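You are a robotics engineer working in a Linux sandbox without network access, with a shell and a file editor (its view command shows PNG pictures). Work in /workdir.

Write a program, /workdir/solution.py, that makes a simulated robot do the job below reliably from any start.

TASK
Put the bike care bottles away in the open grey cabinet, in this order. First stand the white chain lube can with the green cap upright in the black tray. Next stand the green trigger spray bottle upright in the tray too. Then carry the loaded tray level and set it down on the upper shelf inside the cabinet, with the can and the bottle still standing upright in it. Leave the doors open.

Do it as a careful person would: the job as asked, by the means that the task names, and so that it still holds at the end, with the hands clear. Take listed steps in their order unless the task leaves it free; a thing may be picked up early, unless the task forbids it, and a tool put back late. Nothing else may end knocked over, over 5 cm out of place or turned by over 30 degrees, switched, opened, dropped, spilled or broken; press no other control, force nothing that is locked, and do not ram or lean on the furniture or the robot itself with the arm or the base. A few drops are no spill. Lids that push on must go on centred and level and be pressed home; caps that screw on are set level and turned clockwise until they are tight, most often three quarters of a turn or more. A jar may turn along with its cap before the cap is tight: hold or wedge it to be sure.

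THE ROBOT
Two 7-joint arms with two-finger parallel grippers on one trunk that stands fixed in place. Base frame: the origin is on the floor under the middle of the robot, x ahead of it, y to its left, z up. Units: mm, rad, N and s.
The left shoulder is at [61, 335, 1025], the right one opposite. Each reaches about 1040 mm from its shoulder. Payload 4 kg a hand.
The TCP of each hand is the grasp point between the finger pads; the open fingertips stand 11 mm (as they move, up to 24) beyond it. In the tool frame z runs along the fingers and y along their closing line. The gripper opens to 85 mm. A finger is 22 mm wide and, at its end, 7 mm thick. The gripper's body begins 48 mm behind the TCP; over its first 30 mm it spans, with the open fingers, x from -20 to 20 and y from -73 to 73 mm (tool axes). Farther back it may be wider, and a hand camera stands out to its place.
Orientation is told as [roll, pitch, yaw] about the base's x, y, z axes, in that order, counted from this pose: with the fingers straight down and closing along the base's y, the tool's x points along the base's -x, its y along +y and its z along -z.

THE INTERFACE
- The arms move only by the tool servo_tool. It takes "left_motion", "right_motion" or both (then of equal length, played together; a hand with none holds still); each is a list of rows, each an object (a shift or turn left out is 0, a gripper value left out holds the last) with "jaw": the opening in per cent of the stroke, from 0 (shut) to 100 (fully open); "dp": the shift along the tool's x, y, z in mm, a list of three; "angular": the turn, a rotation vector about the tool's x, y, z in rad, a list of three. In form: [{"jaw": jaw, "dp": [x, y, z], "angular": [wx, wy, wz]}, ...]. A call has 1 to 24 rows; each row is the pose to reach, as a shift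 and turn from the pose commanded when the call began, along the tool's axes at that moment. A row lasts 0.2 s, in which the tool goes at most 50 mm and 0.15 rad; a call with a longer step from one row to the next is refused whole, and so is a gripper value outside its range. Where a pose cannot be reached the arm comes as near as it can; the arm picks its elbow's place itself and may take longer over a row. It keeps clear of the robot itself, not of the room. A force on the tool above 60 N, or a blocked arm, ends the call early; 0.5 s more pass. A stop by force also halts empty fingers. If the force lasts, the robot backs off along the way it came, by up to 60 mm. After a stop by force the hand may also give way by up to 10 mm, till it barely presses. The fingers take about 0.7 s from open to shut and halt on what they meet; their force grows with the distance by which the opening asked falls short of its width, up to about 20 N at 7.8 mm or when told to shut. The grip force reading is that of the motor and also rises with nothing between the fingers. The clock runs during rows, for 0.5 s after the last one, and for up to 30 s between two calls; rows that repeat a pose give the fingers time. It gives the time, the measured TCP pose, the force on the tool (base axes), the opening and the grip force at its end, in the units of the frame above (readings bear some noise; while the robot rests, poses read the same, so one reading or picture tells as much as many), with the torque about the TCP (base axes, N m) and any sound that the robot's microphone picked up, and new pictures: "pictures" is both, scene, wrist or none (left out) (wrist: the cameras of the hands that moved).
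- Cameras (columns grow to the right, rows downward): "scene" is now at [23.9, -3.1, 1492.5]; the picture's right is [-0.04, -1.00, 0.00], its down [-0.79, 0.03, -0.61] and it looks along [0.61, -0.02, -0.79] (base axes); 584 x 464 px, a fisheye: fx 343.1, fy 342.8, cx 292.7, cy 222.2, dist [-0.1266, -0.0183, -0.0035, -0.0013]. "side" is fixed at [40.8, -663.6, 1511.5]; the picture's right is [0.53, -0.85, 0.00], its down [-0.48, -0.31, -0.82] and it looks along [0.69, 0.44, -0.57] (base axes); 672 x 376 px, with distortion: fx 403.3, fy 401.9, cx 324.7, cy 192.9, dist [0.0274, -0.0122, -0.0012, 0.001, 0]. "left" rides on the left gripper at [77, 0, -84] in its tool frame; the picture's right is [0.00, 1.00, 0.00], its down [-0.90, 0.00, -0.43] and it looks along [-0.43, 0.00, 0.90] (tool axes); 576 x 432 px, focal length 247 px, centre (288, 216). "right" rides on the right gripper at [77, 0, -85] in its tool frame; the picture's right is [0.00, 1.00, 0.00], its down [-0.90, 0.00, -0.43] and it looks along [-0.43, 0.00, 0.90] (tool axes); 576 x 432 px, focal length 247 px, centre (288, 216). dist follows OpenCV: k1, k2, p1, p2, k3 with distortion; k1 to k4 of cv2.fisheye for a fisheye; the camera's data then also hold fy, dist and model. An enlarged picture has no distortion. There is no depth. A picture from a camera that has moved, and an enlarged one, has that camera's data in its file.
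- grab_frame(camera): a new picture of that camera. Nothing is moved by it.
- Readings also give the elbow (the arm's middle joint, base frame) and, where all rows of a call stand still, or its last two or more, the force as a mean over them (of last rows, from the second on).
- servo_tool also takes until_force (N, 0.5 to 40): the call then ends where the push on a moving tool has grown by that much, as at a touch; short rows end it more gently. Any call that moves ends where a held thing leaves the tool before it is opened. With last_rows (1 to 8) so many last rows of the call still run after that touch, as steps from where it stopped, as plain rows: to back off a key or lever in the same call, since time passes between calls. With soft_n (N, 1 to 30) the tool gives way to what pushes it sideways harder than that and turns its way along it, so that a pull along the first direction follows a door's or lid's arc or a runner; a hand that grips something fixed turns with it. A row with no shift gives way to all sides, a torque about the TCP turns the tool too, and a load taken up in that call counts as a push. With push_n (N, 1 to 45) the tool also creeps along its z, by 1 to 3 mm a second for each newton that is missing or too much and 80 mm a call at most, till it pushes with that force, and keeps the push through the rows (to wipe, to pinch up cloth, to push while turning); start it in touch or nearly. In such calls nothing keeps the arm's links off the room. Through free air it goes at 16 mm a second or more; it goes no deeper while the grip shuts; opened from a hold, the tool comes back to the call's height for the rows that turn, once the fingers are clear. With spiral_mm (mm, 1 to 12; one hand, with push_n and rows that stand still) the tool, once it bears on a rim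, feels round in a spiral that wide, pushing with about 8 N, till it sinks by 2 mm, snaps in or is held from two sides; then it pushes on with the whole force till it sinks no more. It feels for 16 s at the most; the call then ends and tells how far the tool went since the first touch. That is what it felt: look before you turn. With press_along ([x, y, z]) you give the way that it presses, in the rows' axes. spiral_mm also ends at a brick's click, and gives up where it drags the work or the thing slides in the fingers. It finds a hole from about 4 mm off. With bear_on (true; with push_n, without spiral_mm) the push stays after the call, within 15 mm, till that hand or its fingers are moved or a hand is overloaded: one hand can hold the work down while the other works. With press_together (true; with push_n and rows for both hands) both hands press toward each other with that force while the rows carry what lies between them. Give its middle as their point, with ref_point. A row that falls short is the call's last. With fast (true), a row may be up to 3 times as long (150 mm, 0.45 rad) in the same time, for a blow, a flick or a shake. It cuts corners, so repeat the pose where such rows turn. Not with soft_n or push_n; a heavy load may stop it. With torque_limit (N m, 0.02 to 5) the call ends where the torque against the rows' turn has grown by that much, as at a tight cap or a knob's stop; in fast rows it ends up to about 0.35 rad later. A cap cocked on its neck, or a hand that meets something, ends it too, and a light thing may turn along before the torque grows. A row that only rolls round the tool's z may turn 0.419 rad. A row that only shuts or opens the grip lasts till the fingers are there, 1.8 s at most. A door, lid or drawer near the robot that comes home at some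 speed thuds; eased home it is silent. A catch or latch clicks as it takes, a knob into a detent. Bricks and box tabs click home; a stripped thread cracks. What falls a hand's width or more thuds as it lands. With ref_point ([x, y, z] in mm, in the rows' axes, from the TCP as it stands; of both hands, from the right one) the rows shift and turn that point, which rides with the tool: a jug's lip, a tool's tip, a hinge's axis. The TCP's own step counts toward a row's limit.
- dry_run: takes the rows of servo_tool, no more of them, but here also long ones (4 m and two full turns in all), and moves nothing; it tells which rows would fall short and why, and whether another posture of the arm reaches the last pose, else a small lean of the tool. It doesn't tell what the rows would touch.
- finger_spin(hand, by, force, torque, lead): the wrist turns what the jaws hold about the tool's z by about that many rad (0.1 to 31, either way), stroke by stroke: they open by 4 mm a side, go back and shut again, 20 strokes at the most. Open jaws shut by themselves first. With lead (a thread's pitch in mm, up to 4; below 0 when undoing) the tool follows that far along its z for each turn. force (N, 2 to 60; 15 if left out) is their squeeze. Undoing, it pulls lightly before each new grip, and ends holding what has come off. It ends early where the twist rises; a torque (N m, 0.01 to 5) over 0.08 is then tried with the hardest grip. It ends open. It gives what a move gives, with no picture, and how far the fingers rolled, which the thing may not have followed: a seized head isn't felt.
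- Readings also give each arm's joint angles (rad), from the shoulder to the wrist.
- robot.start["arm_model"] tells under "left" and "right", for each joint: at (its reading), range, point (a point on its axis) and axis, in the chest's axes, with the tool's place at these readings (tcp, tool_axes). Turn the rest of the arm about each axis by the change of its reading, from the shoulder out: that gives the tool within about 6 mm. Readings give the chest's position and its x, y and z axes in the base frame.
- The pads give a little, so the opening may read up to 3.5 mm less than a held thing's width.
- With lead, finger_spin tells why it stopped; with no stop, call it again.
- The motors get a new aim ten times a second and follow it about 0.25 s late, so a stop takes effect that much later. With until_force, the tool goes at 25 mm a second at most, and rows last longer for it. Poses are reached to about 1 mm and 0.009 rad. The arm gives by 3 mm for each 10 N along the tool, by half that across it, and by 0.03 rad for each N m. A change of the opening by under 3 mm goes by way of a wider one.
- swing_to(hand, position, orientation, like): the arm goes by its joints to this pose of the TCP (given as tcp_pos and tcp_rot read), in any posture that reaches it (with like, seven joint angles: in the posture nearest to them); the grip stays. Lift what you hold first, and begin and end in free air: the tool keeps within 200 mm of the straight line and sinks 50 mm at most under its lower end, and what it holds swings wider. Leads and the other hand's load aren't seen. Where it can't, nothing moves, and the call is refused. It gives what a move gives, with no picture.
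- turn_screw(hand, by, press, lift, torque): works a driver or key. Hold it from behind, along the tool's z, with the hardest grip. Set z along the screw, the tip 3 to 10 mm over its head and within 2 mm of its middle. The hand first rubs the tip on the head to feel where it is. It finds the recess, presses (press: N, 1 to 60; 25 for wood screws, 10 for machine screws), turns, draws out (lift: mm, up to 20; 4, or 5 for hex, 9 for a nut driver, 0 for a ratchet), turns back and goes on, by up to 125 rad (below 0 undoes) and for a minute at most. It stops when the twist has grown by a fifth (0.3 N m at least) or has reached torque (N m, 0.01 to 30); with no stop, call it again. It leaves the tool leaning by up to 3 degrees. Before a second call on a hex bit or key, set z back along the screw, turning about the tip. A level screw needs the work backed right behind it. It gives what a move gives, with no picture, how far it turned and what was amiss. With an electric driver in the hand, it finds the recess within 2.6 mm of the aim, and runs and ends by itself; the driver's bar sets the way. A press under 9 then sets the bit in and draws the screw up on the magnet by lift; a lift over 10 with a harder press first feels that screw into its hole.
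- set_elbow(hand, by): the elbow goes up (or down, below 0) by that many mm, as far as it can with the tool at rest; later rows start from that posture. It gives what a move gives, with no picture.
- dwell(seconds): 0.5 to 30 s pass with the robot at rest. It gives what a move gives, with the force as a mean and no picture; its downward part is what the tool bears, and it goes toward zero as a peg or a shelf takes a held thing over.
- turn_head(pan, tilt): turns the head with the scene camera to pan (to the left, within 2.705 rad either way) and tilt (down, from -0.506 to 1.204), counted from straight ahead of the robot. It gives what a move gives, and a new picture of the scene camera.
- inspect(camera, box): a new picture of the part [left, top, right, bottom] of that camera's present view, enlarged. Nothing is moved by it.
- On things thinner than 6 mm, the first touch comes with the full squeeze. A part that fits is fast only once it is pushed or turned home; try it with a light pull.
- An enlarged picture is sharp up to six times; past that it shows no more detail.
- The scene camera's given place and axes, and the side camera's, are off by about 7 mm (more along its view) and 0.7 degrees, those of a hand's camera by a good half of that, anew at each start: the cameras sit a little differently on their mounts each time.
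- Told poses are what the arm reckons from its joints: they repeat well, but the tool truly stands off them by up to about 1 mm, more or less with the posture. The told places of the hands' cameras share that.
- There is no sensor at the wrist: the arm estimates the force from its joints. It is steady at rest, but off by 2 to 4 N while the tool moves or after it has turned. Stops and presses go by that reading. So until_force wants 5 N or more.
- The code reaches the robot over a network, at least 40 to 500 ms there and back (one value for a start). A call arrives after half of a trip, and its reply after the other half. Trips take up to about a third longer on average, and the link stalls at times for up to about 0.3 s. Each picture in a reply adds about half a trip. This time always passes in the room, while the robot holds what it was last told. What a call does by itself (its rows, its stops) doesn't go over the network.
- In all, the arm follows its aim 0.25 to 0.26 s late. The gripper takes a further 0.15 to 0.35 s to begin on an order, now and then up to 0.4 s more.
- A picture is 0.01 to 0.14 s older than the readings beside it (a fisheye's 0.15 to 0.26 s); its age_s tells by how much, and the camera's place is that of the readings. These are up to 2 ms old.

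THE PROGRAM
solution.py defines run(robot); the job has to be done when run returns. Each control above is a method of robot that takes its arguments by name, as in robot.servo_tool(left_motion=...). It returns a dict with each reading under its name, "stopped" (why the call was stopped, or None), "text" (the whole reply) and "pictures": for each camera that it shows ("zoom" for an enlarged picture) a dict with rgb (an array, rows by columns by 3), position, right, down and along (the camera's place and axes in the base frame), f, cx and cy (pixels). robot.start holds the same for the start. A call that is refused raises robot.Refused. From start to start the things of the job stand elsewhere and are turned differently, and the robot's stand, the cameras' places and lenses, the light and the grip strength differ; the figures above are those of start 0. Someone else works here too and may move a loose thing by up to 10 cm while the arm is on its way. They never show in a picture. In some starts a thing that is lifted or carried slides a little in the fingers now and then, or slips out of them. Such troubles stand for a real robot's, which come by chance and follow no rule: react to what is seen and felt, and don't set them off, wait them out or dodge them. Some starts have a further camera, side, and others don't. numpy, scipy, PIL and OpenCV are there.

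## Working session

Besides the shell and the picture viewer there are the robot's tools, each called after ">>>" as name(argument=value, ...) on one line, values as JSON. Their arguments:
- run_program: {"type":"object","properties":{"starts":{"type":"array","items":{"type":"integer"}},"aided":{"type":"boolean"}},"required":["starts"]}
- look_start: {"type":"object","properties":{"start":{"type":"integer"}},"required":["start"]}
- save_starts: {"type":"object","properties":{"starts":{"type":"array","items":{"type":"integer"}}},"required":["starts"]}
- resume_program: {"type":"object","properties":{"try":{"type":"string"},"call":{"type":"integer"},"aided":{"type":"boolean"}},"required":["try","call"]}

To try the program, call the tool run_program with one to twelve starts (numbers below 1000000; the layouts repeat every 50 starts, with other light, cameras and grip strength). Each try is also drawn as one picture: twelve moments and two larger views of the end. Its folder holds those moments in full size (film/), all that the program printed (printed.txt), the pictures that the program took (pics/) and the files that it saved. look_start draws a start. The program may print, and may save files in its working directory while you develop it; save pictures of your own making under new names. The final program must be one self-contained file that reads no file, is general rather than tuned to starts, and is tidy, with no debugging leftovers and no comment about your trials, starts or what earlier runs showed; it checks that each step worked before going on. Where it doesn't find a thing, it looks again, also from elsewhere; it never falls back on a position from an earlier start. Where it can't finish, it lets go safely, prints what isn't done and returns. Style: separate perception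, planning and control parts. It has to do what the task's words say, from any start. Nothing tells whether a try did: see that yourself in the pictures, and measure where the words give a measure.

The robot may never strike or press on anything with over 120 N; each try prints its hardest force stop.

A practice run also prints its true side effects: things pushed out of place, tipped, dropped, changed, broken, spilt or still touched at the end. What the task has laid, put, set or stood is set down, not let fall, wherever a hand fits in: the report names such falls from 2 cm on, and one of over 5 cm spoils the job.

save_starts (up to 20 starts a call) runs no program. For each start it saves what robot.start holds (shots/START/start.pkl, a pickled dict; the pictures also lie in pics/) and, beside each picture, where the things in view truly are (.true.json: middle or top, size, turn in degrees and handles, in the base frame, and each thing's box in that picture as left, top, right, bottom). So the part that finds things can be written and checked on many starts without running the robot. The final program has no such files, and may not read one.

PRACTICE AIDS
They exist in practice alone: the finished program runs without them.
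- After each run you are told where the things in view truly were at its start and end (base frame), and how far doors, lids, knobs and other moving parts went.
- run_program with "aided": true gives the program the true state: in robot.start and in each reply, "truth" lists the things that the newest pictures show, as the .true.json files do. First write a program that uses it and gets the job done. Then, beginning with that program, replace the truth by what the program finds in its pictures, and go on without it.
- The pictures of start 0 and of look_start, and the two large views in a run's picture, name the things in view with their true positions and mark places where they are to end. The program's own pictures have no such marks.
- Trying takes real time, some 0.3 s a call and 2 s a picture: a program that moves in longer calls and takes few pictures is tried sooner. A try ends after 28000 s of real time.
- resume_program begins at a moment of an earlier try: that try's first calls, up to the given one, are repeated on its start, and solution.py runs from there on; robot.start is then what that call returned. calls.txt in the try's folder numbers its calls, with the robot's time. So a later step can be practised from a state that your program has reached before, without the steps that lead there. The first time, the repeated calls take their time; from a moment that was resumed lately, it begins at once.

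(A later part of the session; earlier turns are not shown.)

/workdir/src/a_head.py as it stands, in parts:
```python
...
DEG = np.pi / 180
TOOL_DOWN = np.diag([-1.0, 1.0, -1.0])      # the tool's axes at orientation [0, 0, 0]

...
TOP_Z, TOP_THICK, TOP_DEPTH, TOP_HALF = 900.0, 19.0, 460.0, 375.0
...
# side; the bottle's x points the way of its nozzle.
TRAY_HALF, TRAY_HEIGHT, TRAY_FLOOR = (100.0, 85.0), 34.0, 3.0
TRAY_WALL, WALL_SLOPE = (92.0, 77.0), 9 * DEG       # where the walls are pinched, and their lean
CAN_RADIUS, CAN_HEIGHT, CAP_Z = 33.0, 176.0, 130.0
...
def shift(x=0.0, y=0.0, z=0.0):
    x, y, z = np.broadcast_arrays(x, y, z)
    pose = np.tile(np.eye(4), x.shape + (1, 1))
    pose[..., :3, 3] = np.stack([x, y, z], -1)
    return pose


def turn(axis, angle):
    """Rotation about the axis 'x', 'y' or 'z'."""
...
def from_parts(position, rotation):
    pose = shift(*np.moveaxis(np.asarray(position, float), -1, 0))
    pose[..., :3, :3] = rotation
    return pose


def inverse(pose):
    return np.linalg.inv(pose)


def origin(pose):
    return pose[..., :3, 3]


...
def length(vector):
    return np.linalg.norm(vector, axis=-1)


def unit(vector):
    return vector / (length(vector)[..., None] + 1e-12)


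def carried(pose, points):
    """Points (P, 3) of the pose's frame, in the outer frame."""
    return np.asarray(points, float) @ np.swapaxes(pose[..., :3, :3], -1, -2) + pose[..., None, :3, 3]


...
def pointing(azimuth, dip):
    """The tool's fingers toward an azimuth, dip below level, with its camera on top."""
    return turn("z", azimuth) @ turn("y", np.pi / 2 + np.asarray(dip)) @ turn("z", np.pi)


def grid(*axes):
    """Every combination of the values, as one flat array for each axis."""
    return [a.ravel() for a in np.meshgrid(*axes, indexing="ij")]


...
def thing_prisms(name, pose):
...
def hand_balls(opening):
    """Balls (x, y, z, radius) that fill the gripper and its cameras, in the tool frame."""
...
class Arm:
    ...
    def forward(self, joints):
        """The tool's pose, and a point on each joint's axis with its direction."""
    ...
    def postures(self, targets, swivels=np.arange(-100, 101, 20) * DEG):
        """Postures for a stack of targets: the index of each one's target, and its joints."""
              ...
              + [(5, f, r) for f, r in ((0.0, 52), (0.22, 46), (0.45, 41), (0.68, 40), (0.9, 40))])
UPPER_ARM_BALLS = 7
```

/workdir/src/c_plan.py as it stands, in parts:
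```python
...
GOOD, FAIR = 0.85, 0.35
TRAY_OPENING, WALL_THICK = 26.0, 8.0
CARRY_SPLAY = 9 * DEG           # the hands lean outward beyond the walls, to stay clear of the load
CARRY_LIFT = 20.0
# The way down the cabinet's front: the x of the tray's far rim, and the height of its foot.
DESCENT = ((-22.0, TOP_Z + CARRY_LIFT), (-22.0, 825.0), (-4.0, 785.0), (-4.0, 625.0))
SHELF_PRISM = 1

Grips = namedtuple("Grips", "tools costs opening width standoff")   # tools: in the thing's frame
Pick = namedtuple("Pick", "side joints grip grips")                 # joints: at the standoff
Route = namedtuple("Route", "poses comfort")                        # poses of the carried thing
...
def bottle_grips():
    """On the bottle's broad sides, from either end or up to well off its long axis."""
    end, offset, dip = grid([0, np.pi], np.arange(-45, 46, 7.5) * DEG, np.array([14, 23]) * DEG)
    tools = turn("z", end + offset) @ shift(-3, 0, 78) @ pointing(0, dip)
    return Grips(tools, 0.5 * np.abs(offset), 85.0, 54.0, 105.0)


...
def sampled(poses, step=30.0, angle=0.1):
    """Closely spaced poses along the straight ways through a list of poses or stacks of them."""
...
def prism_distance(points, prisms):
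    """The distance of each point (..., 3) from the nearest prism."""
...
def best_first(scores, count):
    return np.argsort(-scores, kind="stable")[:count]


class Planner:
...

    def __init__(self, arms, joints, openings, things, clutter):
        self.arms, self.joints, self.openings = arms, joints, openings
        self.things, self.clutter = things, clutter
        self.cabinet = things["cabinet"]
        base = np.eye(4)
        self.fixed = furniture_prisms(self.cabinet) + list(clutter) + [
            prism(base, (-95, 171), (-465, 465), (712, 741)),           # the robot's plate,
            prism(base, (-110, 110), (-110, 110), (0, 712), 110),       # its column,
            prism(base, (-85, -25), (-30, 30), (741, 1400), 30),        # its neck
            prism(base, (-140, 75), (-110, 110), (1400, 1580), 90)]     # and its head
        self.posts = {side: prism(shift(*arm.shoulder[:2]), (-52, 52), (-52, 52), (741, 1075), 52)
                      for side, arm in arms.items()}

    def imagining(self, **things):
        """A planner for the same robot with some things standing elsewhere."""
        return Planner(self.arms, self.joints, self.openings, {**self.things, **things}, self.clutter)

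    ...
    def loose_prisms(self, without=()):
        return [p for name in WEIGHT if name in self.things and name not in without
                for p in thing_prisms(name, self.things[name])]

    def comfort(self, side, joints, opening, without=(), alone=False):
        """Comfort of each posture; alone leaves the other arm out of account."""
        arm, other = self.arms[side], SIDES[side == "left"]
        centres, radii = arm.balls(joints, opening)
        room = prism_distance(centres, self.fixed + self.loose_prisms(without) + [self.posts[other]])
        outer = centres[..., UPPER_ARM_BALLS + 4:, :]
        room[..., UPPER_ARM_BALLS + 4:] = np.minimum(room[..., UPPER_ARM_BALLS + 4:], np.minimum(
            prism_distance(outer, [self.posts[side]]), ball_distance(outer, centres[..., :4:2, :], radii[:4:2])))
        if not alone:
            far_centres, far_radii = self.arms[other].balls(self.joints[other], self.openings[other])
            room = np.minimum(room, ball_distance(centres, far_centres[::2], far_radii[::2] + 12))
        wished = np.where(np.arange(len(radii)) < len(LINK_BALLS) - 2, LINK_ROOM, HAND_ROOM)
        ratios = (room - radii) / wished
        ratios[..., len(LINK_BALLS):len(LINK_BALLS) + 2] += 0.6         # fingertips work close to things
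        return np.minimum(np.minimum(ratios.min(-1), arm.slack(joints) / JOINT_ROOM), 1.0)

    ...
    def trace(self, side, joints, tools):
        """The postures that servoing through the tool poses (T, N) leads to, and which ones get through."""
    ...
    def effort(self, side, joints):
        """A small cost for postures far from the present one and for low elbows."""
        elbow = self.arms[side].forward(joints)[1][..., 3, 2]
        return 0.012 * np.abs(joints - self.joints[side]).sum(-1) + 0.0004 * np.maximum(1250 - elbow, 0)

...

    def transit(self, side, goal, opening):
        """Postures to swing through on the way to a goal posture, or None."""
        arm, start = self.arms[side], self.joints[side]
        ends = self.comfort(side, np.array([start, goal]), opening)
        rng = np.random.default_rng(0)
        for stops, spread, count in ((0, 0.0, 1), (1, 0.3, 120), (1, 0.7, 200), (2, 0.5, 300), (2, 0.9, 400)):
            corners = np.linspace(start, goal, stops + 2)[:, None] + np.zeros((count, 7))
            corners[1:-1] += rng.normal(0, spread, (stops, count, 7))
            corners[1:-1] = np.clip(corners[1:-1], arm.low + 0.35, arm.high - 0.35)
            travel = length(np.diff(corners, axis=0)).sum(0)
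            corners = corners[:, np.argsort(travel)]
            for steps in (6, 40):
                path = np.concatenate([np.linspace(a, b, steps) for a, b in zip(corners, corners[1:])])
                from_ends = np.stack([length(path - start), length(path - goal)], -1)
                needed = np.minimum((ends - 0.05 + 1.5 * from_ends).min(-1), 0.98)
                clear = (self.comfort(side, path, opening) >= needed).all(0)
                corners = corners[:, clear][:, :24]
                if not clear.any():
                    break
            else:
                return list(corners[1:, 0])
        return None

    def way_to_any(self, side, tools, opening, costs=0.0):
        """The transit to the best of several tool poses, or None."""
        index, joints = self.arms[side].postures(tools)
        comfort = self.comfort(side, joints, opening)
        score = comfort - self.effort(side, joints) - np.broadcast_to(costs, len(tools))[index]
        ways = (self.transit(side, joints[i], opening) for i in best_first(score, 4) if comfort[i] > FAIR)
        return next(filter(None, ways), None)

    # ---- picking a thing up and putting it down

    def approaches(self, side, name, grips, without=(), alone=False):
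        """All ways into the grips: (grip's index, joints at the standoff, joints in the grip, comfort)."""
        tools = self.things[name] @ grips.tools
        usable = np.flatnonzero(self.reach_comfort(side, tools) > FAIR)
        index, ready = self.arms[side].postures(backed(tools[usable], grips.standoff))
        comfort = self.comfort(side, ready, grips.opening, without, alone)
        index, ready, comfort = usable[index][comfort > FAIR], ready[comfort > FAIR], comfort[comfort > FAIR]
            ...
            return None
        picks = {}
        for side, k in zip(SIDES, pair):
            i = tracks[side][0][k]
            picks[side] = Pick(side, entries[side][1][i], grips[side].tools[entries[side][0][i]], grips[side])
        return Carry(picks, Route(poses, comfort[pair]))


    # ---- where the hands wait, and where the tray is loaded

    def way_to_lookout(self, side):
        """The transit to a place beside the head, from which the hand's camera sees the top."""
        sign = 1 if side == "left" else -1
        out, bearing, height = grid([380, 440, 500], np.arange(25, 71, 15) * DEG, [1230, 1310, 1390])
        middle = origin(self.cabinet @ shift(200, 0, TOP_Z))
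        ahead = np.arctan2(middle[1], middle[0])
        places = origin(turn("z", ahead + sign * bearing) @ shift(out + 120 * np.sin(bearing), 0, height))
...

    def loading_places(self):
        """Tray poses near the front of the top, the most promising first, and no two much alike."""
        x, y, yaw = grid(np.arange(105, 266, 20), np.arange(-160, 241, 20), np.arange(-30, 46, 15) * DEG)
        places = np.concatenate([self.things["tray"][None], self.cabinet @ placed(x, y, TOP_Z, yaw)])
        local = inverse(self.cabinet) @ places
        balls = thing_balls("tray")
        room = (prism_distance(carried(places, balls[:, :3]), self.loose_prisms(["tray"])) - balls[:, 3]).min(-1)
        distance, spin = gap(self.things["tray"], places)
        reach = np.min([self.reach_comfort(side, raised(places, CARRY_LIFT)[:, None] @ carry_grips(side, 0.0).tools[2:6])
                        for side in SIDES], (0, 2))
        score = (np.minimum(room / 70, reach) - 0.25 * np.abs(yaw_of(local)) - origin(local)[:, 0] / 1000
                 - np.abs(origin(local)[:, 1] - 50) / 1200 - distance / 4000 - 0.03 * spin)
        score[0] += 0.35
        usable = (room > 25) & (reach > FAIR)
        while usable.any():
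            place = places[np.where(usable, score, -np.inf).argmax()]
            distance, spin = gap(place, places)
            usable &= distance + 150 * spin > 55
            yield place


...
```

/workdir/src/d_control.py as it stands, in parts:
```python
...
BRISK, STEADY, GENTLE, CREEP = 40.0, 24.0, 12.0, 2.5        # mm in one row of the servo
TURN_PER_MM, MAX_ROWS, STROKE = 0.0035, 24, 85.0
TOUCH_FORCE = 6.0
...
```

```bash
cd /workdir
python3 - <<'EOF'
p='src/a_head.py'; s=open(p).read()
s=s.replace("(100.0, 85.0), 34.0, 3.0","(100.0, 85.0), 34.0, 4.0").replace("(92.0, 77.0), 9 * DEG ","(92.0, 77.0), 7.5 * DEG ")
s=s.replace("UPPER_ARM_BALLS = 7\n","UPPER_ARM_BALLS, FINGER_BALLS = 7, 10\n")
open(p,'w').write(s)
p='src/c_plan.py'; s=open(p).read()
s=s.replace("CARRY_SPLAY = 9 * DEG  ","CARRY_SPLAY = 5.5 * DEG").replace("CARRY_LIFT = 20.0","CARRY_LIFT = 26.0")
s=s.replace('''    return Grips(tools, 0.5 * np.abs(offset), 85.0, 54.0, 105.0)''','''    body = hand_balls(60.0)[FINGER_BALLS:]
    room = prism_distance(carried(tools, body[:, :3]), thing_prisms("bottle", np.eye(4))[2:]) - body[:, 3]
    clear = room.min(-1) > 12                               # of the trigger and the nozzle
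    return Grips(tools[clear], 0.6 * np.abs(offset[clear]), 85.0, 58.0, 105.0)''')
s=s.replace("np.array([14, 23]) * DEG)\n    tools = turn(\"z\", end","np.array([10, 16, 23]) * DEG)\n    tools = turn(\"z\", end")
s=s.replace('''        """A small cost for postures far from the present one and for low elbows."""
        elbow = self.arms[side].forward(joints)[1][..., 3, 2]
        return 0.012 * np.abs(joints - self.joints[side]).sum(-1) + 0.0004 * np.maximum(1250 - elbow, 0)''','''        """A small cost for postures far from the present one and from the arm's easy one."""
        return 0.012 * (np.abs(joints - self.joints[side]) + np.abs(joints - EASY_POSTURE[side])).sum(-1)''')
s=s.replace('''SHELF_PRISM = 1
''','''SHELF_PRISM = 1
EASY_POSTURE = {"left": np.array([-0.5, 0.5, -0.6, 1.7, 0.0, 0.4, 1.6]),     # elbow up and out, camera on top
                "right": np.array([0.5, 0.5, 0.6, 1.7, 0.0, 0.4, 1.6])}
''')
s=s.replace('''    def comfort(self, side, joints, opening, without=(), alone=False):
        """Comfort of each posture; alone leaves the other arm out of account."""''','''    def comfort(self, side, joints, opening, without=(), alone=False, berth=0.0):
        """Comfort of each posture; alone ignores the other arm, berth is extra room for loose things."""''')
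s=s.replace('''        room = prism_distance(centres, self.fixed + self.loose_prisms(without) + [self.posts[other]])
''','''        room = np.minimum(prism_distance(centres, self.fixed + [self.posts[other]]),
                          prism_distance(centres, self.loose_prisms(without)) - berth)
''')
a=s.index("    def transit("); b=s.index("    def way_to_any")
s=s[:a]+'''    def transit(self, side, goal):
        """Postures to swing through on the way to a goal posture, or None."""
        arm, start, opening = self.arms[side], self.joints[side], self.openings[side]
        rng = np.random.default_rng(self.seed)
        for berth, stops, spread, count in ((45, 0, 0.0, 1), (45, 1, 0.25, 120), (45, 1, 0.6, 200), (20, 1, 0.4, 200),
                                            (20, 2, 0.5, 300), (0, 1, 0.5, 300), (0, 2, 0.5, 400), (0, 2, 0.9, 400)):
            ends = self.comfort(side, np.array([start, goal]), opening, berth=berth)
            corners = np.linspace(start, goal, stops + 2)[:, None] + np.zeros((count, 7))
            corners[1:-1] += rng.normal(0, spread, (stops, count, 7))
            corners[1:-1] = np.clip(corners[1:-1], arm.low + 0.3, arm.high - 0.3)
            corners = corners[:, np.argsort(length(np.diff(corners, axis=0)).sum(0))]
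            for steps in (6, 50):
                path = np.concatenate([np.linspace(a, b, steps) for a, b in zip(corners, corners[1:])])
                from_ends = np.stack([length(path - start), length(path - goal)], -1)
                needed = np.minimum((ends - 0.1 + (1.5 + berth / 10) * from_ends).min(-1), 0.98)
                clear = (self.comfort(side, path, opening, berth=berth) >= needed).all(0)
                corners = corners[:, clear][:, :24]
                if not clear.any():
                    break
            else:
                return list(corners[1:, 0])
        return None

    def retreat(self, side):
        """The tool pose to which a straight move takes the hand farthest from everything, or None."""
        arm, joints, opening = self.arms[side], self.joints[side], self.openings[side]
        tool = arm.forward(joints)[0]
        back, up, aside = grid([0, 60, 120, 180], [0, 50, 100], [-50, 0, 50])
        ends = self.cabinet @ shift(-back, aside, up) @ inverse(self.cabinet) @ tool
        path, through = self.trace(side, np.tile(joints, (len(ends), 1)), sampled([tool, ends], 20.0))
        comfort = self.comfort(side, path, opening)
        safe = through & (comfort.min(0) >= np.minimum(comfort[0] - 0.05, GOOD))
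        score = self.comfort(side, path[-1], opening, berth=60.0) - (back + up + np.abs(aside)) / 2000
        return ends[np.where(safe, score, -np.inf).argmax()] if safe.any() else None

'''+s[b:]
a=s.index("    def way_to_any"); b=s.index("    # ---- picking a thing up")
s=s[:a]+'''    def way_to_lookout(self, side, rise=0.0):
        """The transit to a place beside the head, from which the hand's camera sees the top, or None."""
        out, bearing, height = grid([380, 440, 500], np.arange(25, 71, 15) * DEG, rise + np.array([1230, 1300, 1370]))
        middle = origin(self.cabinet @ shift(200, 0, TOP_Z))
        azimuth = np.arctan2(middle[1], middle[0]) + (bearing if side == "left" else -bearing)
        places = origin(turn("z", azimuth) @ shift(out + 120 * np.sin(bearing), 0, height))
        view = unit(middle - places)
        aims = pointing(np.arctan2(view[:, 1], view[:, 0]), -np.arcsin(view[:, 2]) - 0.2)
        index, joints = self.arms[side].postures(from_parts(places, aims[:, :3, :3]))
        comfort = self.comfort(side, joints, STROKE)
        score = comfort - self.effort(side, joints) - 0.4 * np.abs(bearing[index] - 50 * DEG)
        ways = (self.transit(side, joints[i]) for i in best_first(score, 4) if comfort[i] > FAIR)
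        return next(filter(None, ways), None)

'''+s[b:]
a=s.index("    # ---- where the hands wait"); b=s.index("    def loading_places")
s=s[:a]+"    # ---- where the tray is loaded\n\n"+s[b:]
s=s.replace("np.minimum(room / 70, reach)","np.minimum(room / 50, reach)").replace("(room > 25)","(room > 22)")
s=s.replace('''    def __init__(self, arms, joints, openings, things, clutter):
        self.arms, self.joints, self.openings = arms, joints, openings
''','''    def __init__(self, arms, joints, openings, things, clutter, seed):
        self.arms, self.joints, self.openings, self.seed = arms, joints, openings, seed
''').replace("{**self.things, **things}, self.clutter)","{**self.things, **things}, self.clutter, self.seed)").replace("default_rng(0)","default_rng(self.seed)")
open(p,'w').write(s)
p='src/d_control.py'; s=open(p).read()
s=s.replace("TURN_PER_MM, MAX_ROWS, STROKE = 0.0035, 24, 85.0","TURN_PER_MM, MAX_ROWS = 0.0035, 24")
open(p,'w').write(s)
p='src/a_head.py'; s=open(p).read()
s=s.replace('''TOOL_DOWN = ''','''STROKE = 85.0
TOOL_DOWN = ''')
open(p,'w').write(s)
EOF
sed -n '/def hover_poses/,/def onward/p' src/c_plan.py | head -5; grep -n "85.0" src/*.py
```

```text
    def hover_poses(self, name, start, goals, lift, detour):
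        """The thing's poses from start to goals; detour is (sideways, up) at the middle of the way."""
        first, last = raised(start, lift), raised(goals, lift)
        before = last
        if name == "bottle" and "can" in self.things:       # it comes in from behind the can
src/a_head.py:22:STROKE = 85.0
src/a_head.py:32:TRAY_HALF, TRAY_HEIGHT, TRAY_FLOOR = (100.0, 85.0), 34.0, 4.0
src/c_plan.py:13:DESCENT = ((-22.0, TOP_Z + CARRY_LIFT), (-22.0, 825.0), (-4.0, 785.0), (-4.0, 625.0))
src/c_plan.py:28:    return Grips(tools, 0 * dip, 85.0, 66.0, 95.0)
src/c_plan.py:38:    return Grips(tools[clear], 0.6 * np.abs(offset[clear]), 85.0, 58.0, 105.0)
```

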